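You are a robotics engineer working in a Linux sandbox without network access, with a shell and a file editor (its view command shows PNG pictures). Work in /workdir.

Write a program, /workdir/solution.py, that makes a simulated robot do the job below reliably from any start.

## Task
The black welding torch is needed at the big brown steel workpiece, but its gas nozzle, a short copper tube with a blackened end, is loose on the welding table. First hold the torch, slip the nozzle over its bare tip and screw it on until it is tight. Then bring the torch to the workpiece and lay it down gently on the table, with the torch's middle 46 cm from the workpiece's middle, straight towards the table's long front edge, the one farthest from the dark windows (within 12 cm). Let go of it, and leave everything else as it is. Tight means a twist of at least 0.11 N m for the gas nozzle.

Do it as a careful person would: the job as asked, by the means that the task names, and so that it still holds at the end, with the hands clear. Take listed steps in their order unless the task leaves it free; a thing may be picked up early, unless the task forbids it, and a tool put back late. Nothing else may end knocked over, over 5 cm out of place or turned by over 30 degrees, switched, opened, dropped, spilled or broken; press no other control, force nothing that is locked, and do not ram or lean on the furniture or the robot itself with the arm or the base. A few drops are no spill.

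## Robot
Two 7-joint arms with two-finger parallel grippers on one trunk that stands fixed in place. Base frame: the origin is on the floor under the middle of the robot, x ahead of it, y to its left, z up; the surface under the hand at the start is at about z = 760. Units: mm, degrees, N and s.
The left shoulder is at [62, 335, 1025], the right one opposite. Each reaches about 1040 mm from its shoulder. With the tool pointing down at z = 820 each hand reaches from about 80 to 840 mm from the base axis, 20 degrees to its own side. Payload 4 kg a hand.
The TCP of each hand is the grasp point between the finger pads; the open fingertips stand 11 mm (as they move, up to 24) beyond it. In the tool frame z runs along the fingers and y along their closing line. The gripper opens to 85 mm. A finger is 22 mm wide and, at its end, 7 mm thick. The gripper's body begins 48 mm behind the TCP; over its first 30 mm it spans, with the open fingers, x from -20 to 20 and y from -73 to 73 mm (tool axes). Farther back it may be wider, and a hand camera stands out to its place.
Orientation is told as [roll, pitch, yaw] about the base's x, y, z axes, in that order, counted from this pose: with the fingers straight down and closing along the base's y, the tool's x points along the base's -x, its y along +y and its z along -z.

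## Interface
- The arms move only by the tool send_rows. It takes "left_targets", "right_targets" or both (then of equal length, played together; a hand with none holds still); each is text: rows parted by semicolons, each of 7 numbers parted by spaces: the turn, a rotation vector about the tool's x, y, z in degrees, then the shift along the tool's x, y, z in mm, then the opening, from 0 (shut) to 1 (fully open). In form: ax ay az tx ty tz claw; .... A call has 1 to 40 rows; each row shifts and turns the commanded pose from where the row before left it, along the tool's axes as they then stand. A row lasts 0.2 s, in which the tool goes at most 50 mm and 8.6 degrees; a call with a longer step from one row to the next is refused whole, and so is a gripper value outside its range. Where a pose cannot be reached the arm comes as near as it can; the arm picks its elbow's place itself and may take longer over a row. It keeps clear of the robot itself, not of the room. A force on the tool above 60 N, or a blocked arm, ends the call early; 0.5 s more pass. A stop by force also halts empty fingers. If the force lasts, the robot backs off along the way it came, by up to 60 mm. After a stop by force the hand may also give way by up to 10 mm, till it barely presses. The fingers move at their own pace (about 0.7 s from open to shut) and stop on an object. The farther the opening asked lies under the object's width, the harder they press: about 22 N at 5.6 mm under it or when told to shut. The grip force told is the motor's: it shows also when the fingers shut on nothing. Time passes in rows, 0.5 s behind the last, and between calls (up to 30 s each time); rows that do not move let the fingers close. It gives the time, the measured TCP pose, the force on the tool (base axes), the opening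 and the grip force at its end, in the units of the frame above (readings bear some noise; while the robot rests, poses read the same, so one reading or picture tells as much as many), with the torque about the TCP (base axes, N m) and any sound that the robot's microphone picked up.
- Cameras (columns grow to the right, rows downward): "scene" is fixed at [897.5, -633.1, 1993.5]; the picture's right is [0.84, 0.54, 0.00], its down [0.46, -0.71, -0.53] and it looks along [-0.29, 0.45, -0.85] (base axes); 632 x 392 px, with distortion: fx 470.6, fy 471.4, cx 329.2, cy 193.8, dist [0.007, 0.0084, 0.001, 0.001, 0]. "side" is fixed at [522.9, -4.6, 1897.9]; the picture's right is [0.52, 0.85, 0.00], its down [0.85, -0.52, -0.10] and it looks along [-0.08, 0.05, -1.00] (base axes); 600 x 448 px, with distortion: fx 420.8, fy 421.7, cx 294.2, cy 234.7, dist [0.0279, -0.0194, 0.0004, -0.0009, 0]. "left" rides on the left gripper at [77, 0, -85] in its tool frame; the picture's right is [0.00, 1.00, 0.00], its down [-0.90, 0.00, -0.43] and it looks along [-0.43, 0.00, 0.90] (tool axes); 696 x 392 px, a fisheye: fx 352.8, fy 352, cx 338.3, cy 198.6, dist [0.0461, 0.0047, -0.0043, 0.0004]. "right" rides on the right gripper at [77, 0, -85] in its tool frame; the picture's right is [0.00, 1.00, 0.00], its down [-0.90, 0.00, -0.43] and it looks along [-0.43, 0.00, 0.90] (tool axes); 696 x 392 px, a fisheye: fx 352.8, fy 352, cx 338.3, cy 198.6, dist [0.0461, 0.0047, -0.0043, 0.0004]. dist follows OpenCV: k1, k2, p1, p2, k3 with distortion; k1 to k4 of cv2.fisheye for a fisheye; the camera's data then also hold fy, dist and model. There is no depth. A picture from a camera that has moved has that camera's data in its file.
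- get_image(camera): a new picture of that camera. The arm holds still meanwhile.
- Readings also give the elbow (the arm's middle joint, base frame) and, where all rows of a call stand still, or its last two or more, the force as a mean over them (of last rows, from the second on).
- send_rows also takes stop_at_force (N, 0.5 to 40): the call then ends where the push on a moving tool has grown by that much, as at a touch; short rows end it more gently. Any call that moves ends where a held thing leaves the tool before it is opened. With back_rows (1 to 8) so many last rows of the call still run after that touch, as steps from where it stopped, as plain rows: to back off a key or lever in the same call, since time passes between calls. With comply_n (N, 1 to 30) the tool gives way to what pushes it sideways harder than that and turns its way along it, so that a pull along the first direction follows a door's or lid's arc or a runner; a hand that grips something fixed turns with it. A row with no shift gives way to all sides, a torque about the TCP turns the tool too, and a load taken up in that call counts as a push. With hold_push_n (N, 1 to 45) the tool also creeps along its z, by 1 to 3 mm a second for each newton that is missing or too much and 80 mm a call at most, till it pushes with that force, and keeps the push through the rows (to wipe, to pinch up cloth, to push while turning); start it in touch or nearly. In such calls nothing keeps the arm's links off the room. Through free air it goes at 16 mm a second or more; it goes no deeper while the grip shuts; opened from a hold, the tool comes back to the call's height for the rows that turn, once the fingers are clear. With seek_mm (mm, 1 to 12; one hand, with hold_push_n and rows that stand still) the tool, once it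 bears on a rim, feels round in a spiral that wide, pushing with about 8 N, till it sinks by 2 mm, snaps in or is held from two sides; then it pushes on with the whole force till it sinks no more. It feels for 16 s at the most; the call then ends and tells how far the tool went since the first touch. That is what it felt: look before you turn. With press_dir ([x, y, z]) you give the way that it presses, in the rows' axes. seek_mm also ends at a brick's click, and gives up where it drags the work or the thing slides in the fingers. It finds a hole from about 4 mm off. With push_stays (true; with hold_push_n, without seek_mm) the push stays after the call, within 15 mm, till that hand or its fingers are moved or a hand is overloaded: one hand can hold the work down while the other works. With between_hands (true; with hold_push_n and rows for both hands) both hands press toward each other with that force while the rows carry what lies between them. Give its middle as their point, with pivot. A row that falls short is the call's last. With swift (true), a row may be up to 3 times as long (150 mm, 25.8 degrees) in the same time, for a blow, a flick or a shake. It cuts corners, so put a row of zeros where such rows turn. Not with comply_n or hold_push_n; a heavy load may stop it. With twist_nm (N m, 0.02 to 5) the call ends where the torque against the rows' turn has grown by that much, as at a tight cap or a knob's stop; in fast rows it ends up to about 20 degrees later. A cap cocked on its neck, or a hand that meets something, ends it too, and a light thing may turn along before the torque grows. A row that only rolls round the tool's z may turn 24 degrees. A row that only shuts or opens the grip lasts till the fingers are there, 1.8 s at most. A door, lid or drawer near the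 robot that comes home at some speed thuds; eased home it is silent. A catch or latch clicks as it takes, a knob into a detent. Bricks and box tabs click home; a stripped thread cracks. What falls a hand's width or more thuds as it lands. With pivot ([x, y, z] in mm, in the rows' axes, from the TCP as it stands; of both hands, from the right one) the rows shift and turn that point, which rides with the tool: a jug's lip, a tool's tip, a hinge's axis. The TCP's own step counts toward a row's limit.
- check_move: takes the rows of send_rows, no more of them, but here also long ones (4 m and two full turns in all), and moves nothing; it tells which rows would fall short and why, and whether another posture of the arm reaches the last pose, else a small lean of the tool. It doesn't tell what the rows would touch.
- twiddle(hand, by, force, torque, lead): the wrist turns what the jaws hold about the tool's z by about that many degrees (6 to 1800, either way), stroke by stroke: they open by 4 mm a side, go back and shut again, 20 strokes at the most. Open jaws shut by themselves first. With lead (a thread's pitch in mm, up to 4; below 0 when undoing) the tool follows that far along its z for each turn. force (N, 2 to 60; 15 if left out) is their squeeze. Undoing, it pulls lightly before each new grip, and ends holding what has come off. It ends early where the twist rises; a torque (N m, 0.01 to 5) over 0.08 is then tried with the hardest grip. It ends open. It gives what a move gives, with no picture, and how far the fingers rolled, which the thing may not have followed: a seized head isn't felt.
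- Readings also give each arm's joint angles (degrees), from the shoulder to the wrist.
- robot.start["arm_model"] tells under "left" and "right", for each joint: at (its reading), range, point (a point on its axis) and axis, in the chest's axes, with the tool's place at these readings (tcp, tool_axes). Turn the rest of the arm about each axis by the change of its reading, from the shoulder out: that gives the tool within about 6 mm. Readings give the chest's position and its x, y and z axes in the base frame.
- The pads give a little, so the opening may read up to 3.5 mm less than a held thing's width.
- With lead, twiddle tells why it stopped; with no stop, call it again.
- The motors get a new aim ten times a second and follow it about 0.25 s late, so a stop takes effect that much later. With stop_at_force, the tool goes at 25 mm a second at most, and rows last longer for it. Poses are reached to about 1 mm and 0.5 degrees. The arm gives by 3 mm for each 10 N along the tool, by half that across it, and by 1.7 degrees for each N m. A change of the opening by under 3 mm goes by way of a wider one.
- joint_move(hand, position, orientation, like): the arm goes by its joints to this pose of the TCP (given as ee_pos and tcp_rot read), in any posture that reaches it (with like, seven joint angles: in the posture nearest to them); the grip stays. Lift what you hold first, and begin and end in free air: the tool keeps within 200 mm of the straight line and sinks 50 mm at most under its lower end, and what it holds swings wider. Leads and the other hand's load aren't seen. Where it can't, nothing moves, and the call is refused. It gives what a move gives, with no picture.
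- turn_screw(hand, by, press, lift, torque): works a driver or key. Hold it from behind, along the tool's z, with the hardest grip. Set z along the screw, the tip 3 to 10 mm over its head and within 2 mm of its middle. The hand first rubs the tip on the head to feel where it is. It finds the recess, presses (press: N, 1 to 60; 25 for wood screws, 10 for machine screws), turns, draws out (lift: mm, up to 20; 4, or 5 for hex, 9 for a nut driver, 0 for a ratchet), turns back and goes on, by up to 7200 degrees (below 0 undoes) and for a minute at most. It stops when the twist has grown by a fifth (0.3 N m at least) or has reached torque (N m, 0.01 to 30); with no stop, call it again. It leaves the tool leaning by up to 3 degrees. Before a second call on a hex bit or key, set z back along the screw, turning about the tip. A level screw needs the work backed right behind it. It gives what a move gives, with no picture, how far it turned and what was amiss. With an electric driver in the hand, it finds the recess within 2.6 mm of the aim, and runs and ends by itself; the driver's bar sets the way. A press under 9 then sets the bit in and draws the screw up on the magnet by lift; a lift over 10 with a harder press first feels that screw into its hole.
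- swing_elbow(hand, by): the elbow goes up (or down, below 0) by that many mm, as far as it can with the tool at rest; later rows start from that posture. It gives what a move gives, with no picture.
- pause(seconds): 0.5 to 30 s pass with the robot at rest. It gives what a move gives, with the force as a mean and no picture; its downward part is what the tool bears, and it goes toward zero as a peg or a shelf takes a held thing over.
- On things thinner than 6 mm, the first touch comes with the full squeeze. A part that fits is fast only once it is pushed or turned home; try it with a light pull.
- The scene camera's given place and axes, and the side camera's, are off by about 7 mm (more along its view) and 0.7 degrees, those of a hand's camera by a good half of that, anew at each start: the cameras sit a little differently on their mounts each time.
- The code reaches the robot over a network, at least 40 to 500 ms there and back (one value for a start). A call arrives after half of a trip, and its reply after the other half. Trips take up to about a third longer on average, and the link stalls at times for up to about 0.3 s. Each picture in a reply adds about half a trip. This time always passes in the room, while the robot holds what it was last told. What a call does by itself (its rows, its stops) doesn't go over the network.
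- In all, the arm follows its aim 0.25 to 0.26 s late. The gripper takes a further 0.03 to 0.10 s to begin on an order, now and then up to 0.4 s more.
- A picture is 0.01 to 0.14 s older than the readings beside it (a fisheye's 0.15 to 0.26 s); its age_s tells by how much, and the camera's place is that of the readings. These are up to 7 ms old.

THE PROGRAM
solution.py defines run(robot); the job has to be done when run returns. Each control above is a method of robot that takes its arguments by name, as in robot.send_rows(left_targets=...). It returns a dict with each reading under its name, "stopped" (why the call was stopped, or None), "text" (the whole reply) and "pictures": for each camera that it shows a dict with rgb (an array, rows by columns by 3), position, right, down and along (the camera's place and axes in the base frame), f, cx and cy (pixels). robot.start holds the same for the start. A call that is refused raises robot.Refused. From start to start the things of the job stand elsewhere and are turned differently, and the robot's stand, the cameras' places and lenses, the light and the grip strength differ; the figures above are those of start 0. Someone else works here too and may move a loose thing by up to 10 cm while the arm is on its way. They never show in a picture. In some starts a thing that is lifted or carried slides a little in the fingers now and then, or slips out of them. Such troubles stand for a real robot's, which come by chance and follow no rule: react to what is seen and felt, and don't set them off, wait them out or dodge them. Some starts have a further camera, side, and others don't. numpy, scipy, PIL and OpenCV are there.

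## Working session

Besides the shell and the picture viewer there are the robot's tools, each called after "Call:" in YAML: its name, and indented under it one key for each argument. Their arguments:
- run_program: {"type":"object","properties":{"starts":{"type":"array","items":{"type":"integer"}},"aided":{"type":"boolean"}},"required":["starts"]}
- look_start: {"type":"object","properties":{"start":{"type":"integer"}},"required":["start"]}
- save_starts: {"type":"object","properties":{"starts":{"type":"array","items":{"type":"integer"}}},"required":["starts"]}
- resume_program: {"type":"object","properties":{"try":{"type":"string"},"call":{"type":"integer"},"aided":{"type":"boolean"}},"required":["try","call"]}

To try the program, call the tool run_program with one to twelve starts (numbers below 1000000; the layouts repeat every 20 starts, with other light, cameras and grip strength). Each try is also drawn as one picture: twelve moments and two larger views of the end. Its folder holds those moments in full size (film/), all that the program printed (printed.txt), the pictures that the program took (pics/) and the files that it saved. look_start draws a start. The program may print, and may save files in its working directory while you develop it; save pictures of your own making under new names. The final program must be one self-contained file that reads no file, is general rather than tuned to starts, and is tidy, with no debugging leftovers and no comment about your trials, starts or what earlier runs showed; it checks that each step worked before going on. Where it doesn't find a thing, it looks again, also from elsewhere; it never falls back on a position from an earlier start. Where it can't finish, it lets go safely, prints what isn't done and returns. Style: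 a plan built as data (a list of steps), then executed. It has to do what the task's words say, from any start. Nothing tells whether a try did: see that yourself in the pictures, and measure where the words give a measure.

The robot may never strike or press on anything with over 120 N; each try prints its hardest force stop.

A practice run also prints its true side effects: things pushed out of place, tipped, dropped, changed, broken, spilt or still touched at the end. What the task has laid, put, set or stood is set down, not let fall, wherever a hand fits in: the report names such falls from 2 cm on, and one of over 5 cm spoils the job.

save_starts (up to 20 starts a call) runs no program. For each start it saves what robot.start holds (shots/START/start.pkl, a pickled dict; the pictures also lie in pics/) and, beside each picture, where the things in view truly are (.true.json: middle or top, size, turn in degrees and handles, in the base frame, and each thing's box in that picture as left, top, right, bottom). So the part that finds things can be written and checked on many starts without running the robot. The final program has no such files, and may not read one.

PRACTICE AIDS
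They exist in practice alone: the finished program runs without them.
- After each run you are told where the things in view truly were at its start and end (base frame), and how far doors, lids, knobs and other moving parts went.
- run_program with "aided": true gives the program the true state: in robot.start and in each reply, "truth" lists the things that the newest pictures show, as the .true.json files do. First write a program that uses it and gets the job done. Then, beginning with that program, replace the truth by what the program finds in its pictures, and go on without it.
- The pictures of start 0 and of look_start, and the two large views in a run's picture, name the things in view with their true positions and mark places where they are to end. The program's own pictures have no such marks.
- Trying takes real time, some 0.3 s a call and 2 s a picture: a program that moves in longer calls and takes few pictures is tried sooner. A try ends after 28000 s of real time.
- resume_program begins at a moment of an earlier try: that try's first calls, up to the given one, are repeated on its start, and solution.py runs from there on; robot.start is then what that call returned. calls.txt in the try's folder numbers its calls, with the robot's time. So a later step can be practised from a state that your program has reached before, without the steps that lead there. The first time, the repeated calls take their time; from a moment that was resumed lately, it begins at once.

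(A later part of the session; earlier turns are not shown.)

Call:
run_program:
  starts: [5,2,1]
  aided: true

```text
start 5: the program ran to its end; ended at 225 s after 94 calls; force stops 0; side effects: none; picture: runs/034_start5/film.png
truly, at the start (base frame, mm): welding torch middle [521.0, -277.0, 771.0], turned -90.0 degrees; welding table top [736.0, -22.0, 760.0], turned -90.0 degrees; gas nozzle middle [550.0, 20.0, 793.0], turned -90.0 degrees; torch trigger middle [556.0, -263.0, 774.0], slid to -0.0 (shut 0.0, open 4.0)
truly, at the end (base frame, mm): welding torch middle [728.0, 346.0, 774.0], turned 155.0 degrees; welding table top [736.0, -22.0, 760.0], turned -90.0 degrees; torch trigger middle [725.0, 308.0, 776.0], slid to -0.0 (shut 0.0, open 4.0); gas nozzle middle [685.0, 516.0, 772.0], turned -26.0 degrees; tee joint test piece middle [370.0, 520.0, 785.0], turned -90.0 degrees
truly, parts that move: torch trigger slides from 0 (shut) to 4 (open) mm: -0 at the start, -0 to -0 on the way, -0 at the end
 ey [-0.   -0.98  0.18]
   # pic 35 74.0 left G [[621.0, -272.0, 951.0]] mid [581.0, -177.0, 956.0] noz [468.0, 94.0, 974.0] 85 noz in left [-0.77  0.15  7.97] torch in right [14.29 -0.34  8.26] ex [-1.   -0.02  0.01] ey [-0.   -0.98  0.18]
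   # find_tip (array([470.78, -77.27, 954.2 ]), array([-0.01,  1.  ,  0.08]))
   # pic 38 79.0 left G [[621.0, -272.0, 951.0]] mid [581.0, -177.0, 956.0] noz [471.0, 65.0, 966.0] 85 noz in left [-1.16  0.51  8.01] torch in right [14.29 -0.34  8.26] ex [-1.   -0.02  0.01] ey [-0.   -0.98  0.18]
   # find_tip (array([471.32, -75.61, 953.46]), array([-0.  ,  1.  ,  0.09]))
   # pic 41 83.5 left G [[621.0, -272.0, 951.0]] mid [581.0, -177.0, 956.0] noz [472.0, 67.0, 966.0] 85 noz in left [-1.22  0.44  7.6 ] torch in right [14.14 -0.34  8.26] ex [-1.   -0.02  0.01] ey [-0.   -0.98  0.18]
   # find_tip (array([471.02, -76.14, 953.49]), array([-0.  ,  1.  ,  0.08]))
   # find_held_nozzle (array([-0.7 ,  0.  , 40.65]), array([0., 0., 1.]))
   # feel 32.0 25.0 [0. 0. 0.] -> None [ 0.21  0.17 -0.14]
   # feel 8.4 -5.0 [0. 0. 0.] -> 3.2 [-0.56  2.58 -0.91]
   # feel 3.8 10.5 [0. 0. 0.] -> 5.1 [ 2.17 -2.36 -1.65]
Step: screw the nozzle tight
   # call 65 clock 126.7
   # 67 168.9 twiddle left ['fingers rolled: 338.0', 'strokes: 4', 'stopped: the twist at the wrist rose to the torque asked for']
Step: pass the torch to the left hand
   # call 69 clock 171.9
   # pic 77 190.2 right G [[591.0, 10.0, 779.0]] mid [584.0, 113.0, 774.0] noz [524.0, 277.0, 772.0] 95
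   # find_torch (array([591.21,   9.93, 778.2 ]), np.float64(116.3), 'bend', np.float64(-1.0))
Step: lay the torch down at the workpiece
   # call 77 clock 190.2
   # pic 81 201.3 left G [[591.0, 10.0, 779.0]] mid [584.0, 113.0, 774.0] noz [524.0, 277.0, 772.0] 95
   # find_torch (array([591.95,   9.33, 778.87]), np.float64(116.0), 'bend', np.float64(-1.0))
   # pic 84 205.1 left G [[591.0, 10.0, 779.0]] mid [584.0, 113.0, 774.0] noz [524.0, 277.0, 772.0] 95
   # find_torch (array([591.2 ,   9.39, 778.84]), np.float64(116.0), 'bend', np.float64(-1.0))
   # pic 94 225.1 left G [[723.0, 244.0, 779.0]] mid [728.0, 346.0, 774.0] noz [685.0, 516.0, 772.0] 95
   # find_torch (array([722.93, 243.75, 778.86]), np.float64(110.3), 'bend', np.float64(-1.0))
   # result True goal [769.47 356.32 759.69] clock 225.1 calls 94
   # calib left [-0.81 -0.04 -3.49  0.53 -0.29 -0.07] [494.5  104.74  -0.05 760.36]
   # calib right [-0.91  1.52 -5.54  0.73 -0.11  0.08] [494.15 103.16  -0.09 759.7 ]

start 2: the program ran to its end; ended at 370 s after 144 calls; force stops 0; side effects: none; picture: runs/034_start2/film.png
truly, at the start (base frame, mm): welding torch middle [521.0, -327.0, 771.0], turned -90.0 degrees; welding table top [736.0, -72.0, 760.0], turned -90.0 degrees; gas nozzle middle [550.0, -30.0, 793.0], turned -90.0 degrees; torch trigger middle [556.0, -313.0, 774.0], slid to -0.0 (shut 0.0, open 4.0)
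truly, at the end (base frame, mm): welding torch middle [703.0, 392.0, 774.0], turned 144.0 degrees; welding table top [736.0, -72.0, 760.0], turned -90.0 degrees; torch trigger middle [693.0, 355.0, 776.0], slid to -0.0 (shut 0.0, open 4.0); gas nozzle middle [694.0, 567.0, 772.0], turned -45.0 degrees; tee joint test piece middle [370.0, 470.0, 785.0], turned -90.0 degrees
truly, parts that move: torch trigger slides from 0 (shut) to 4 (open) mm: -0 at the start, -0 to -0 on the way, -0 at the end
64(117.9), 'bend', np.float64(-1.0))
   # 104 269.7 send_rows left ['heard: thud']
   # 105 270.8 send_rows left ['stopped in row 2 (left hand): the held thing left the tool; the commanded pose is now the measured one']
Trouble: the torch slipped out of the left hand
Step: find the torch
   # call 108 clock 274.9
   # pic 111 281.1 left G [[620.0, -21.0, 779.0]] mid [584.0, 75.0, 774.0] noz [478.0, 215.0, 772.0] 95
   # find_torch (array([615.44, -24.9 , 778.8 ]), np.float64(132.2), 'bend', np.float64(-1.0))
Step: lay the torch down at the workpiece
   # call 111 clock 281.1
   # pic 114 289.2 left G [[620.0, -21.0, 779.0]] mid [584.0, 75.0, 774.0] noz [478.0, 215.0, 772.0] 95
   # find_torch (array([620.35, -21.3 , 778.8 ]), np.float64(132.9), 'bend', np.float64(-1.0))
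   # pic 117 293.6 left G [[620.0, -21.0, 779.0]] mid [584.0, 75.0, 774.0] noz [478.0, 215.0, 772.0] 95
   # find_torch (array([620.41, -21.65, 778.8 ]), np.float64(132.9), 'bend', np.float64(-1.0))
   # 120 302.9 send_rows left ['stopped in row 4 (left hand): the held thing left the tool; the commanded pose is now the measured one']
Trouble: the torch slipped out of the left hand
Step: find the torch
   # call 123 clock 307.1
   # pic 127 323.8 right G [[629.0, -18.0, 779.0]] mid [592.0, 77.0, 774.0] noz [484.0, 215.0, 772.0] 95
   # find_torch (array([625.41, -19.63, 777.93]), np.float64(134.0), 'bend', np.float64(-1.0))
Step: lay the torch down at the workpiece
   # call 127 clock 323.8
   # pic 131 341.9 left G [[629.0, -18.0, 779.0]] mid [592.0, 77.0, 774.0] noz [484.0, 215.0, 772.0] 95
   # find_torch (array([629.5 , -18.98, 778.79]), np.float64(133.7), 'bend', np.float64(-1.0))
   # pic 134 346.4 left G [[629.0, -18.0, 779.0]] mid [592.0, 77.0, 774.0] noz [484.0, 215.0, 772.0] 95
   # find_torch (array([629.49, -18.84, 778.79]), np.float64(133.6), 'bend', np.float64(-1.0))
   # 141 366.0 send_rows left ["left hand out of reach, approached as far as the arm can: row 1 (row 1: the arm can't take that pose from this posture; short by 0.0 mm and 3.0 degrees)"]
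   # pic 144 369.3 left G [[678.0, 292.0, 779.0]] mid [703.0, 392.0, 774.0] noz [694.0, 567.0, 772.0] 95
   # find_torch (array([677.82, 292.16, 778.78]), np.float64(98.5), 'bend', np.float64(-1.0))
   # result True goal [718.84 401.29 759.43] clock 369.3 calls 144
   # calib left [-3.21 -1.07 -0.08 -0.15 -0.07  0.07] [596.09  54.61  -0.05 760.28]
   # calib right [ 8.72 -0.68 -5.41 -0.63  0.67 -0.06] [596.03  57.03  -0.08 759.43]

start 1: the program ran to its end; ended at 294 s after 148 calls; force stops 0; side effects: none; picture: runs/034_start1/film.png
truly, at the start (base frame, mm): welding torch middle [521.0, -277.0, 771.0], turned -90.0 degrees; welding table top [736.0, -22.0, 760.0], turned -90.0 degrees; torch trigger middle [556.0, -263.0, 774.0], slid to -0.0 (shut 0.0, open 4.0); gas nozzle middle [550.0, 20.0, 793.0], turned -90.0 degrees
truly, at the end (base frame, mm): welding torch middle [498.0, -255.0, 771.0], turned -97.0 degrees; welding table top [736.0, -22.0, 760.0], turned -90.0 degrees; gas nozzle middle [465.0, 12.0, 771.0], turned -8.0 degrees; torch trigger middle [534.0, -245.0, 774.0], slid to -0.0 (shut 0.0, open 4.0)
truly, parts that move: torch trigger slides from 0 (shut) to 4 (open) mm: -0 at the start, -0 to -0 on the way, -0 at the end
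, 779.0]] mid [498.0, -255.0, 771.0] noz [465.0, 12.0, 771.0] 90
   # find_nozzle None
   # pic 112 229.3 left G [[596.0, -226.0, 779.0]] mid [498.0, -255.0, 771.0] noz [465.0, 12.0, 771.0] 90
   # find_nozzle (array([465.62,  11.14, 771.68]), array([-0.14, -0.99,  0.  ]))
Step: stand the nozzle up
   # call 112 clock 229.3
   # pic 115 233.3 left G [[596.0, -226.0, 779.0]] mid [498.0, -255.0, 771.0] noz [465.0, 12.0, 771.0] 90
   # find_nozzle None
Trouble: the nozzle is not where it was seen
Step: find the nozzle
   # call 117 clock 236.3
   # pic 120 241.9 left G [[596.0, -226.0, 779.0]] mid [498.0, -255.0, 771.0] noz [465.0, 12.0, 771.0] 90
   # find_nozzle None
   # pic 123 249.5 left G [[596.0, -226.0, 779.0]] mid [498.0, -255.0, 771.0] noz [465.0, 12.0, 771.0] 90
   # find_nozzle (array([465.41,  11.29, 771.64]), array([-0.14, -0.99,  0.  ]))
Step: stand the nozzle up
   # call 123 clock 249.5
   # pic 126 253.3 left G [[596.0, -226.0, 779.0]] mid [498.0, -255.0, 771.0] noz [465.0, 12.0, 771.0] 90
   # find_nozzle None
Trouble: the nozzle is not where it was seen
Step: find the nozzle
   # call 128 clock 256.2
   # pic 131 261.8 left G [[596.0, -226.0, 779.0]] mid [498.0, -255.0, 771.0] noz [465.0, 12.0, 771.0] 90
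   # find_nozzle None
   # pic 134 269.3 left G [[596.0, -226.0, 779.0]] mid [498.0, -255.0, 771.0] noz [465.0, 12.0, 771.0] 90
   # find_nozzle (array([465.61,  11.33, 771.62]), array([-0.14, -0.99,  0.  ]))
Step: stand the nozzle up
   # call 134 clock 269.3
   # pic 137 273.2 left G [[596.0, -226.0, 779.0]] mid [498.0, -255.0, 771.0] noz [465.0, 12.0, 771.0] 90
   # find_nozzle None
Trouble: the nozzle is not where it was seen
Step: find the nozzle
   # call 139 clock 276.4
   # pic 142 282.0 left G [[596.0, -226.0, 779.0]] mid [498.0, -255.0, 771.0] noz [465.0, 12.0, 771.0] 90
   # find_nozzle None
   # pic 145 289.6 left G [[596.0, -226.0, 779.0]] mid [498.0, -255.0, 771.0] noz [465.0, 12.0, 771.0] 90
   # find_nozzle (array([465.51,  11.17, 771.61]), array([-0.14, -0.99,  0.  ]))
Step: stand the nozzle up
   # call 145 clock 289.6
   # pic 148 294.0 left G [[596.0, -226.0, 779.0]] mid [498.0, -255.0, 771.0] noz [465.0, 12.0, 771.0] 90
   # find_nozzle None
Trouble: the nozzle is not where it was seen
   # result False goal [845.47 348.99 760.28] clock 294.0 calls 148
   # calib left [-1.74  2.09 -4.69  0.33 -0.8   0.25] [494.61 104.98  -0.02 760.2 ]
   # calib right [-0.66  2.36 -7.65 -0.39  0.1   0.28] [495.06 105.5   -0.03 760.31]
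```

```bash
cd /workdir && ls && cat build.sh && wc -l src/*.py && cat src/p1_base.py src/p2_cam.py
```

```text
build.sh
dev
pics
runs
shots
solution.py
src
src_v1
start0
#!/bin/bash
# usage: build.sh [final | extra dev files]
cd /workdir
if [ "$1" = final ]; then cat src/p[1-5]_*.py > solution.py; else cat src/p[1-5]_*.py src/p9_dev.py "$@" > solution.py; fi
python3 -c "import ast;ast.parse(open('solution.py').read())"
  125 src/p1_base.py
  173 src/p2_cam.py
  194 src/p3_find.py
  168 src/p4_arm.py
  456 src/p5_job.py
   79 src/p9_dev.py
 1195 total
"""Screw the gas nozzle onto the welding torch, then lay the torch down at the workpiece.

The left hand takes the nozzle and the right hand holds the torch out to it. The right hand then
passes the torch over by way of the table, and the left hand brings it to its place. All things
are found with the hand cameras, whose mounts are calibrated on the table's grid of holes.
Units: mm, degrees, N and N m; positions are in the robot's base frame unless noted.
"""
from collections import namedtuple

import cv2
import numpy as np
from scipy.optimize import least_squares
from scipy.spatial.transform import Rotation

# Shapes of round parts, as (from, to, radius at from, radius at to) along their axes.
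HANDLE = [(-95, -30, 13.0, 17.0), (-30, 93, 18.5, 18.5), (93, 112, 16.0, 16.0), (112, 150, 15.0, 10.0)]
BARE_TIP = [(0, 31, 5.6, 5.6), (31, 63, 3.1, 2.5)]                       # from the torch's collar on
NOZZLE = [(0, 2, 10.0, 11.4), (2, 41, 11.4, 11.4), (41, 66, 11.4, 9.3)]  # from its mouth on
FITTED_NOZZLE = [(2, 46, 11.4, 11.4)]                                    # its copper, from the collar on

# The rings seen on the nozzle, as (distance from the mouth, radius, kind, half of the arc in view).
NOZZLE_RINGS = [(-0.3, 11.3, "edge", 60), (3.8, 11.4, "edge", 60), (15, 11.4, "edge", 60),
                (41.5, 11.3, "line", 60), (66, 9.3, "edge", 175), (66, 6.2, "edge", 175)]

# The torch's own axes: x along the handle to the neck, y to the side of the trigger and the bend.
HANDLE_RADIUS = 18.5
TRIGGER_AT = 60.0
TORCH_MIDDLE = np.array([94.7, 37.5, 0.0])
COLLAR = np.array([246.0, 32.5, 0.0])
TIP_WAY = np.array([1.0, 1.0, 0.0]) / np.sqrt(2)
TORCH_GRIP = 16.0          # along the handle: near the balance point, and clear of the trigger
TORCH_LEAN = 11.5          # a lying torch is rolled until its tip is on the table
THREAD_START, BRASS_END, WIRE_END = 4.0, 31.0, 74.0
NOZZLE_RADIUS, NOZZLE_LENGTH, NOZZLE_GRIP = 11.4, 66.0, 41.0

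HOLE_PITCH, HOLE_RADIUS, HOLE_CHAMFER = 50.8, 8.0, 1.2
TABLE_HEIGHT_GUESS = 760.0
WEB_WIDTH, WEB_SETBACK = 390.0, 150.0      # the workpiece's upright plate, behind its front edge
WEB_OFFSET = 35.0                          # the web's middle is this far left of the workpiece's

X, Y, Z = np.eye(3)


class Trouble(Exception):
    """A step did not have the effect that it should have."""


# ---------------------------------------------------------------------------------------------
# Geometry

def unit(vector):
    vector = np.asarray(vector, float)
    return vector / np.linalg.norm(vector)


def turn(axis, degrees):
    return Rotation.from_rotvec(unit(axis) * np.radians(degrees)).as_matrix()


def turn_between(start, end):
    """The rotation vector from one orientation to another, in degrees about the first one's axes."""
    return np.degrees(Rotation.from_matrix(start.T @ end).as_rotvec())


def heading(degrees):
    return turn(Z, degrees) @ X


def bearing(vector):
    return np.degrees(np.arctan2(vector[1], vector[0]))


def level(vector):
    return np.array([vector[0], vector[1], 0.0])


def at_height(point, height):
    return level(point) + height * Z


def tool_axes(along, camera_side):
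    """The tool's orientation with its fingers along one direction and its camera toward another."""
    z = unit(along)
    x = unit(camera_side - z * np.dot(camera_side, z))
    return np.column_stack([x, np.cross(z, x), z])


def facing(degrees, lean=0.0):
    """Fingers down with the camera looking toward a bearing, and leaning that way if asked."""
    return tool_axes(-Z, -heading(degrees)) @ turn(Y, -lean)


def torch_axes(ahead, toward_bend, lean):
    """The torch's orientation with its handle level and its bend raised by an angle."""
    side = np.cross(Z, ahead)
    bend = unit(side * np.sign(side @ toward_bend) + Z * np.tan(np.radians(lean)))
    return np.column_stack([ahead, bend, np.cross(ahead, bend)])


def to_axes(roll_pitch_yaw):
    return Rotation.from_euler("xyz", roll_pitch_yaw, degrees=True).as_matrix() @ facing(0)


def to_angles(axes):
    return Rotation.from_matrix(axes @ facing(0).T).as_euler("xyz", degrees=True)


def outline_gap(eye, rays, origin, axis, shape):
    """How far each ray passes outside a round part's outline; below zero where it hits the part."""
    cos = rays @ axis
    sin = np.sqrt(np.maximum(1 - cos * cos, 1e-6))
    offset = eye - origin
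    across = np.cross(axis, rays) @ offset / sin
    along = (offset @ axis - cos * (rays @ offset)) / sin ** 2
    squash = np.maximum(abs(cos), 0.15)
    gap = np.full(len(rays), np.inf)
    for start, end, first, last in shape:
        nearest = np.clip(along, start, end)
        radius = first + (last - first) * (nearest - start) / (end - start)
        beyond = (along - nearest) * sin / squash
        distance = np.hypot(beyond, across) + 1e-9
        gap = np.minimum(gap, (distance - radius) * distance / (np.hypot(beyond / squash, across) + 1e-9))
    return gap


# ---------------------------------------------------------------------------------------------
# Cameras

class Camera:
    """A hand's fisheye camera, with its mount and the table as calibrated from the holes it saw."""

    def __init__(self, picture, tcp, axes):
        self.focal = np.array([picture["f"], picture["fy"]])
        self.centre = np.array([picture["cx"], picture["cy"]])
        self.dist = np.asarray(picture["dist"], float)
        given = np.column_stack([picture["right"], picture["down"], picture["along"]])
        self.given_place = axes.T @ (np.asarray(picture["position"]) - tcp)
        self.given_axes = Rotation.from_matrix(axes.T @ given).as_matrix()
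        rows, columns = np.indices(picture["rgb"].shape[:2])
        self.pixel_rays = self.rays(np.stack([columns, rows], axis=-1))
        self.mount_error = np.zeros(6)
        self.grid = None                      # a hole's x and y, the rows' bearing, the table's height
        self.grid_is_known = False
        self.table_colour = None
        self.sightings = []

    @property
    def table_height(self):
        return TABLE_HEIGHT_GUESS if self.grid is None else self.grid[3]

    def mount(self):
        tilt = Rotation.from_rotvec(np.radians(self.mount_error[3:])).as_matrix()
        return self.given_place + self.mount_error[:3], self.given_axes @ tilt

    def stretch(self, angle):
        return 1 + sum(k * angle ** (2 * i + 2) for i, k in enumerate(self.dist[:4]))

    def rays(self, pixels):
        flat = (np.asarray(pixels, float) - self.centre) / self.focal
        radius = angle = np.linalg.norm(flat, axis=-1, keepdims=True) + 1e-12
        for _ in range(8):
            angle = radius / self.stretch(angle)
        return np.concatenate([flat * np.sin(angle) / radius, np.cos(angle)], axis=-1)

    def pixels(self, points):
        radius = np.linalg.norm(points[..., :2], axis=-1, keepdims=True) + 1e-9
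        angle = np.arctan2(radius, points[..., 2:])
        return points[..., :2] * angle * self.stretch(angle) / radius * self.focal + self.centre

    def off_grid(self, points):
        """The offsets of points on the table from their nearest holes."""
        local = (points[..., :2] - self.grid[:2]) @ turn(Z, self.grid[2])[:2, :2]
        return (local + HOLE_PITCH / 2) % HOLE_PITCH - HOLE_PITCH / 2

    def learn(self, view):
        """Add the holes in a view to those seen before, and fit the mount and the grid to them all."""
        holes = view.holes()
        if len(holes) < (5 if self.sightings else 12):
            return
        if self.grid is None:
            self.grid = self.rough_grid(view, holes)
        if not self.sightings:
            between = view.on_plane(holes, self.table_height) + heading(self.grid[2]) * HOLE_PITCH / 2
            self.table_colour = np.nanmedian(view.sample(view.rgb, between), axis=0)
        self.sightings.append((view, holes))

        def misfit(values):
            self.mount_error = values[:6]
            self.grid = self.grid if self.grid_is_known else values[6:]
            errors = [self.off_grid(seen.on_plane(pixels, self.table_height - HOLE_CHAMFER)).ravel()
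                      * min(1, np.sqrt(25 / len(pixels))) for seen, pixels in self.sightings]
            return np.concatenate(errors + [values[:3] * 0.03, values[3:6] * 0.3])

        values = self.mount_error if self.grid_is_known else np.r_[self.mount_error, self.grid]
        for scale in (4.0, 0.4):
            values = least_squares(misfit, values, loss="cauchy", f_scale=scale, max_nfev=30).x
        misfit(values)

    @staticmethod
    def rough_grid(view, holes):
        points = view.on_plane(holes, TABLE_HEIGHT_GUESS)
        steps = points[:, None] - points[None]
        lengths = np.linalg.norm(steps, axis=-1) + 1e6 * np.eye(len(points))
        steps = steps[np.arange(len(points)), lengths.argmin(axis=1)]
        angle = np.degrees(np.angle(np.exp(4j * np.arctan2(steps[:, 1], steps[:, 0])).sum())) / 4
        eye = view.pose()[0]
        height = eye[2] - (eye[2] - TABLE_HEIGHT_GUESS) * HOLE_PITCH / np.median(lengths.min(axis=1))
        points = view.on_plane(holes, height)
        nearest = points[np.linalg.norm(points - np.median(points, axis=0), axis=1).argmin()]
        return np.array([nearest[0], nearest[1], angle, height])


class View:
    """One picture from a hand's camera, with the hand's pose and opening at that time."""

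    def __init__(self, camera, rgb, tcp, axes, width):
        self.camera, self.rgb = camera, rgb.astype(np.float32)
        self.tcp, self.axes, self.width = tcp, axes, width

    def pose(self):
        place, axes = self.camera.mount()
        return self.tcp + self.axes @ place, self.axes @ axes

    def rays(self):
        return self.camera.pixel_rays @ self.pose()[1].T

    def on_plane(self, pixels, height):
        """Where the rays through some pixels, or through all if None, meet a level plane."""
        eye, axes = self.pose()
        rays = self.rays() if pixels is None else self.camera.rays(pixels) @ axes.T
        return eye + rays * (height - eye[2]) / np.minimum(rays[..., 2:], -1e-3)

    def sample(self, image, points):
        """An image's values where some points appear in it; NaN outside the picture."""
        eye, axes = self.pose()
        pixels = self.camera.pixels((points - eye) @ axes).astype(np.float32)
        flat = pixels.reshape(-1, pixels.shape[-2], 2)
        values = cv2.remap(np.float32(image), flat[..., 0], flat[..., 1], cv2.INTER_LINEAR,
                           borderValue=(np.nan,) * 3)
        return values.reshape(points.shape[:-1] + image.shape[2:])

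    def hidden(self):
        """The pixels that the gripper, and a nozzle between its shut fingers, may cover."""
        place, axes = self.camera.mount()
        x, y, z = np.moveaxis(self.camera.pixel_rays @ axes.T, -1, 0)
        inner, reach = (self.width / 2 - 4, 16) if self.width > 70 else (0, NOZZLE_GRIP + 6)
        enter, leave = ((side - place[0]) / np.minimum(x, -1e-3) for side in (14, -14))
        meet = np.maximum(enter, inner / (abs(y) + 1e-9))
        return (place[2] + z * enter < -35) | ((meet < leave) & (place[2] + z * meet < reach))

    def balanced(self):
        """The colours, scaled so that the table is about 1 in each."""
        return self.rgb / self.camera.table_colour

    def warmth(self):
        """High on copper, brass and rust, about 0 on the table."""
        red, _, blue = np.moveaxis(self.balanced(), -1, 0)
        return (red - blue) / (red + blue + 0.2)

    def redness(self):
        red, green, blue = np.moveaxis(self.balanced(), -1, 0)
        return (red - np.maximum(green, blue) - abs(green - blue)) / (red + 0.2)

    def shade(self):
        """The blue light in each pixel as a share of that of the bright surface around it."""
        blue = self.rgb[..., 2]
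        small = cv2.medianBlur(cv2.resize(blue, None, fx=0.25, fy=0.25, interpolation=cv2.INTER_AREA), 5)
        small = cv2.morphologyEx(cv2.medianBlur(small, 5), cv2.MORPH_CLOSE, np.ones((41, 41)))
        return blue / (cv2.resize(cv2.blur(small, (9, 9)), blue.shape[::-1]) + 1)

    def things(self):
        """1 where something covers the table, 0 on the table, NaN on holes and the gripper."""
        mask = np.clip((0.72 - self.shade()) / 0.4, 0, 1)
        offsets = self.camera.off_grid(self.on_plane(None, self.camera.table_height))
        mask[(np.linalg.norm(offsets, axis=-1) < HOLE_RADIUS + 2) | self.hidden()] = np.nan
        return mask

    def holes(self):
        """The pixels at the middles of the table's holes."""
        height = self.camera.table_height
        usable = ~self.hidden() & (self.rays()[..., 2] < -0.6)
        usable[[0, -1]] = usable[:, [0, -1]] = False
        contours, _ = cv2.findContours(np.uint8(self.shade() < 0.48), cv2.RETR_LIST, cv2.CHAIN_APPROX_NONE)
        middles = []
        for contour in (contour[:, 0] for contour in contours if len(contour) >= 16):
            if not usable[contour[:, 1], contour[:, 0]].all():
                continue
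            rim = self.on_plane(contour, height)[:, :2]
            mean = rim.mean(axis=0)
            terms = np.c_[2 * (rim - mean), np.ones(len(rim))]
            middle = mean + np.linalg.lstsq(terms, ((rim - mean) ** 2).sum(axis=1), rcond=None)[0][:2]
            radii = np.linalg.norm(rim - middle, axis=1)
            if abs(radii.mean() - HOLE_RADIUS) < 2 and radii.std() < 0.6:
                middles.append([*middle, height])
        eye, axes = self.pose()
        return self.camera.pixels((np.reshape(middles, (-1, 3)) - eye) @ axes)
```

```bash
cd /workdir && cat src/p3_find.py
```

```text
# ---------------------------------------------------------------------------------------------
# Finding things

Part = namedtuple("Part", "origin axis")
Torch = namedtuple("Torch", "origin axes")


def near_pixels(view, mask, part, shape, margin):
    """The camera's place, and the rays and mask values of the pixels on or near a round part."""
    eye, axes = view.pose()
    sight = part.origin + part.axis * (shape[0][0] + shape[-1][1]) / 2 - eye
    spread = ((shape[-1][1] - shape[0][0]) / 2 + 20 + margin) / np.linalg.norm(sight)
    chosen = view.camera.pixel_rays @ (unit(sight) @ axes) > np.sqrt(max(1 - spread ** 2, 0))
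    chosen &= ~np.isnan(mask)
    rays, values = view.camera.pixel_rays[chosen] @ axes.T, mask[chosen]
    chosen = outline_gap(eye, rays, *part, shape) < margin
    return eye, rays[chosen], values[chosen]


def match(view, mask, part, shape):
    """How much fuller a mask is inside a part's outline than just around it, from -1 to 1."""
    eye, rays, values = near_pixels(view, mask, part, shape, 6)
    inside = outline_gap(eye, rays, *part, shape) < 0
    if min(inside.sum(), (~inside).sum()) < 20:
        return -1.0
    return values[inside].mean() - values[~inside].mean()


def fit_part(views, masks, part, shape, shifts, swings, margins=(6, 2.5)):
    """Shift and swing a round part in the given directions until its outlines fit the masks."""
    ways = np.reshape(list(shifts) + list(swings), (-1, 3))

    def moved(start, values):
        steps = values[:-1, None] * ways
        return Part(start.origin + steps[:len(shifts)].sum(axis=0),
                    unit(start.axis + steps[len(shifts):].sum(axis=0) / 50))

    def misfit(values, start, samples, blur):
        trial = moved(start, values)
        errors = [seen - 0.5 + 0.5 * np.tanh((outline_gap(eye, rays, *trial, shape) - values[-1]) / (2 * blur))
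                  for eye, rays, seen in samples]
        return np.concatenate(errors + [values * 0.05])

    for margin in margins:
        samples = [near_pixels(view, mask, part, shape, margin) for view, mask in zip(views, masks)]
        pixel = np.linalg.norm(part.origin - samples[0][0]) / views[0].camera.focal[0]
        result = least_squares(misfit, np.zeros(len(ways) + 1), loss="soft_l1", f_scale=0.3, max_nfev=25,
                               args=(part, samples, max(0.6 * pixel, margin / 8)))
        part = moved(part, result.x)
    return part


def blobs(view, mask, height):
    """The points that each patch of a mask covers on a level plane within the arms' reach."""
    count, labels = cv2.connectedComponents(np.uint8(mask & ~view.hidden()))
    plane = view.on_plane(None, height)
    for label in np.flatnonzero(np.bincount(labels.ravel())[1:count] >= 25) + 1:
        points = plane[labels == label]
        if 100 < points[:, 0].mean() < 1000 and abs(points[:, 1].mean()) < 800:
            yield points


def extent(points):
    """The middle, long direction, length and width of a patch of points."""
    way, side = np.linalg.svd(points - points.mean(axis=0), full_matrices=False)[2][:2]
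    low, high = np.percentile(points @ np.column_stack([way, side]), [0.5, 99.5], axis=0)
    middle = at_height(way * (low + high)[0] / 2 + side * (low + high)[1] / 2, points[0, 2])
    return (middle, unit(level(way)), *(high - low))


def find_torch(view):
    """The torch lying on the table, known by its red trigger, black handle and bright neck, or None."""
    height = view.camera.table_height + HANDLE_RADIUS
    red, shade = view.redness() > 0.3, view.shade()
    things = np.where(cv2.dilate(np.uint8(red), np.ones((5, 5))), np.nan, view.things())
    found, best = None, 0.35
    for points in blobs(view, red, height):
        trigger, way, length, width = extent(points)
        if not (38 < length < 62 and width < 20):
            continue
        sheen = int(26 * view.camera.focal[0] / np.linalg.norm(trigger - view.pose()[0])) | 1
        brush = cv2.getStructuringElement(cv2.MORPH_ELLIPSE, (sheen, sheen))
        mask = cv2.morphologyEx(np.nan_to_num(things), cv2.MORPH_CLOSE, brush) + 0 * things
        side = np.cross(Z, way)
        guesses = []
        for beside in (trigger + 23 * side, trigger - 23 * side):
            necks = beside + np.array([way, -way])[:, None] * np.arange(95, 140, 3)[:, None]
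            ahead = way if np.nan_to_num(view.sample(shade, necks), nan=0.7).mean(axis=1).argmax() == 0 else -way
            guesses.append(Part(beside - TRIGGER_AT * ahead, ahead))
        guess = max(guesses, key=lambda part: match(view, mask, part, HANDLE))
        handle = fit_part([view], [mask], guess, HANDLE, [side], [side], margins=(12, 4))
        score = match(view, mask, handle, HANDLE)
        if score > best:
            origin = handle.origin + handle.axis * ((trigger - handle.origin) @ handle.axis - TRIGGER_AT)
            found, best = Torch(origin, torch_axes(handle.axis, trigger - origin, -TORCH_LEAN)), score
    return found


def stands(nozzle):
    return nozzle.axis[2] > 0.5


def find_nozzle(view):
    """The nozzle standing or lying loose on the table, known by its copper and its shape, or None."""
    table, eye, warmth = view.camera.table_height, view.pose()[0], view.warmth()
    mask = np.maximum(view.things(), np.clip((warmth - 0.1) / 0.2, 0, 1))
    warm = cv2.morphologyEx(np.uint8(warmth > 0.2), cv2.MORPH_OPEN, np.ones((3, 3))) > 0
    found, best = None, 0.62
    for points in blobs(view, warm, table + NOZZLE_RADIUS):
        copper, _, length, width = extent(points)
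        if length > 130 or width < 10:
            continue
        upright = Part(at_height(copper + (eye - copper) * 8 / (eye - copper)[2], table), Z)
        lying = max((Part(copper - 20 * heading(way), heading(way)) for way in range(0, 360, 15)),
                    key=lambda part: match(view, mask, part, NOZZLE))
        for guess, swings in ((upright, []), (lying, [np.cross(Z, lying.axis)])):
            nozzle = fit_part([view], [mask], guess, NOZZLE, [X, Y], swings)
            score = match(view, mask, nozzle, NOZZLE) - 0.04 * len(swings)
            if score > best:
                found, best = nozzle, score
    return found


def ring_images(view, blur):
    """How strongly each pixel is on an edge between two colours, and on a thin bright line."""
    red, green, blue = np.moveaxis(cv2.GaussianBlur(np.log(view.rgb + 8), (0, 0), blur), -1, 0)
    tones = np.dstack([(red + green + blue) / 3, 2 * (red - green), red - blue])
    edge = np.linalg.norm(np.dstack([cv2.Sobel(tones, -1, 1, 0), cv2.Sobel(tones, -1, 0, 1)]), axis=-1) * blur / 8
    line = np.maximum(-cv2.Sobel(tones[..., 0], -1, 0, 2), 0) * blur ** 2 / 4
    return {"edge": edge / (edge + 0.12), "line": line / (line + 0.06)}


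def find_held_nozzle(views):
    """The mouth and the axes of the nozzle held end on, in the tool's axes, or None."""
    view, best = views[-1], np.zeros(4)                 # shifts in x, y and z, and the tilt about y
    for blur, step, counts in ((1.6, 0.8, (10, 1, 10, 7)), (1.0, 0.4, (3, 3, 3, 3)), (1.0, 0.15, (3, 3, 3, 3))):
        images = [ring_images(each, blur) for each in views]
        lattice = np.reshape(np.meshgrid(*(np.arange(-count, count + 1) for count in counts)), (4, -1)).T
        trials = best + lattice * step * [1, 1, 1, 1.8]
        axes = Rotation.from_rotvec(np.radians(trials[:, 3:]) * Y).as_matrix()
        mouths = trials[:, :3] + NOZZLE_GRIP * axes[:, :, 2]
        score = np.zeros(len(trials))
        for distance, radius, kind, arc in NOZZLE_RINGS:
            ring = np.array([radius * heading(angle) - distance * Z for angle in np.linspace(-arc, arc, 36)])
            points = view.tcp + (mouths[:, None] + ring @ axes.transpose(0, 2, 1)) @ view.axes.T
            image = np.mean([each[kind] for each in images], axis=0)
            score += np.nan_to_num(view.sample(image, points)).mean(axis=1) / len(NOZZLE_RINGS)
        index = score.argmax()
        best = trials[index]
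    return (mouths[index] * [1, 0, 1], axes[index]) if score[index] > 0.45 else None


def find_tip(views, guess, shape):
    """The brass and copper on the torch's neck, from its collar on, in views from several sides, or None."""
    masks = [np.where(view.hidden(), np.nan, np.clip((view.warmth() - 0.08) / 0.2, 0, 1)) for view in views]
    side = unit(np.cross(guess.axis, Z))
    up = np.cross(side, guess.axis)
    span = np.arange(-45, 46, 3)
    offsets = np.reshape(np.meshgrid(span, span, span[10:-10:2]), (3, -1)).T @ np.array([side, up, guess.axis])
    line = guess.origin + offsets[:, None] + guess.axis * np.arange(4, shape[-1][1], 5)[:, None]
    score = np.zeros(len(offsets))
    for view, mask in zip(views, masks):
        flank = (shape[0][2] + 5.5) * unit(np.cross(guess.axis, view.pose()[0] - guess.origin))
        smooth = cv2.blur(np.nan_to_num(mask), (7, 7))
        on, left, right = (np.nan_to_num(view.sample(smooth, line + shift)) for shift in (0, flank, -flank))
        score += (on - np.maximum(left, right)).mean(axis=1)
    start = Part(guess.origin + offsets[score.argmax()], guess.axis)
    tip = fit_part(views, masks, start, shape, [X, Y, Z], [side, up], margins=(8, 4, 2.5))
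    scores = [match(view, mask, tip, shape) for view, mask in zip(views, masks)]
    return tip if sum(score > 0.35 for score in scores) >= 2 else None


def find_workpiece(view):
    """The middle of the big workpiece, where the rows of holes end at a rusty plate, or None."""
    back = heading(view.camera.grid[2])
    side = np.cross(Z, back)
    light, warmth = (np.where(view.hidden(), np.nan, cv2.blur(image, (3, 3)))
                     for image in (view.rgb.mean(axis=-1), view.warmth()))
    steps = np.arange(-25, 26) * HOLE_PITCH
    holes = at_height(view.camera.grid, view.camera.table_height) + steps[:, None, None] * back + steps[:, None] * side
    beside = np.minimum(*(view.sample(light, holes + way * HOLE_PITCH / 2) for way in (side, -side)))
    shade, rusty = view.sample(light, holes) / (beside + 1), view.sample(warmth, holes) > 0.07
    last = (shade[:-6] < 0.7) & (shade[1:-5] > 0.7) & (shade[2:-4] > 0.7) & (rusty[5:-1] | rusty[6:])
    if last.sum() < 4:
        return None
    foot = np.median(holes[:-6][last], axis=0) + (HOLE_PITCH / 2 + WEB_SETBACK) * back
    across = np.arange(-400, 401, 5)
    web = view.sample(warmth, foot + np.arange(55, 116, 10)[:, None, None] * back + across[:, None] * side)
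    fit = np.convolve(np.nan_to_num(np.clip(web.mean(axis=0) / 0.06 - 1, -1, 1)), np.ones(int(WEB_WIDTH / 5)), "same")
    if fit.max() < 0.5 * WEB_WIDTH / 5:
        return None
    return foot + (across[fit > fit.max() - 2].mean() - WEB_OFFSET) * side
```

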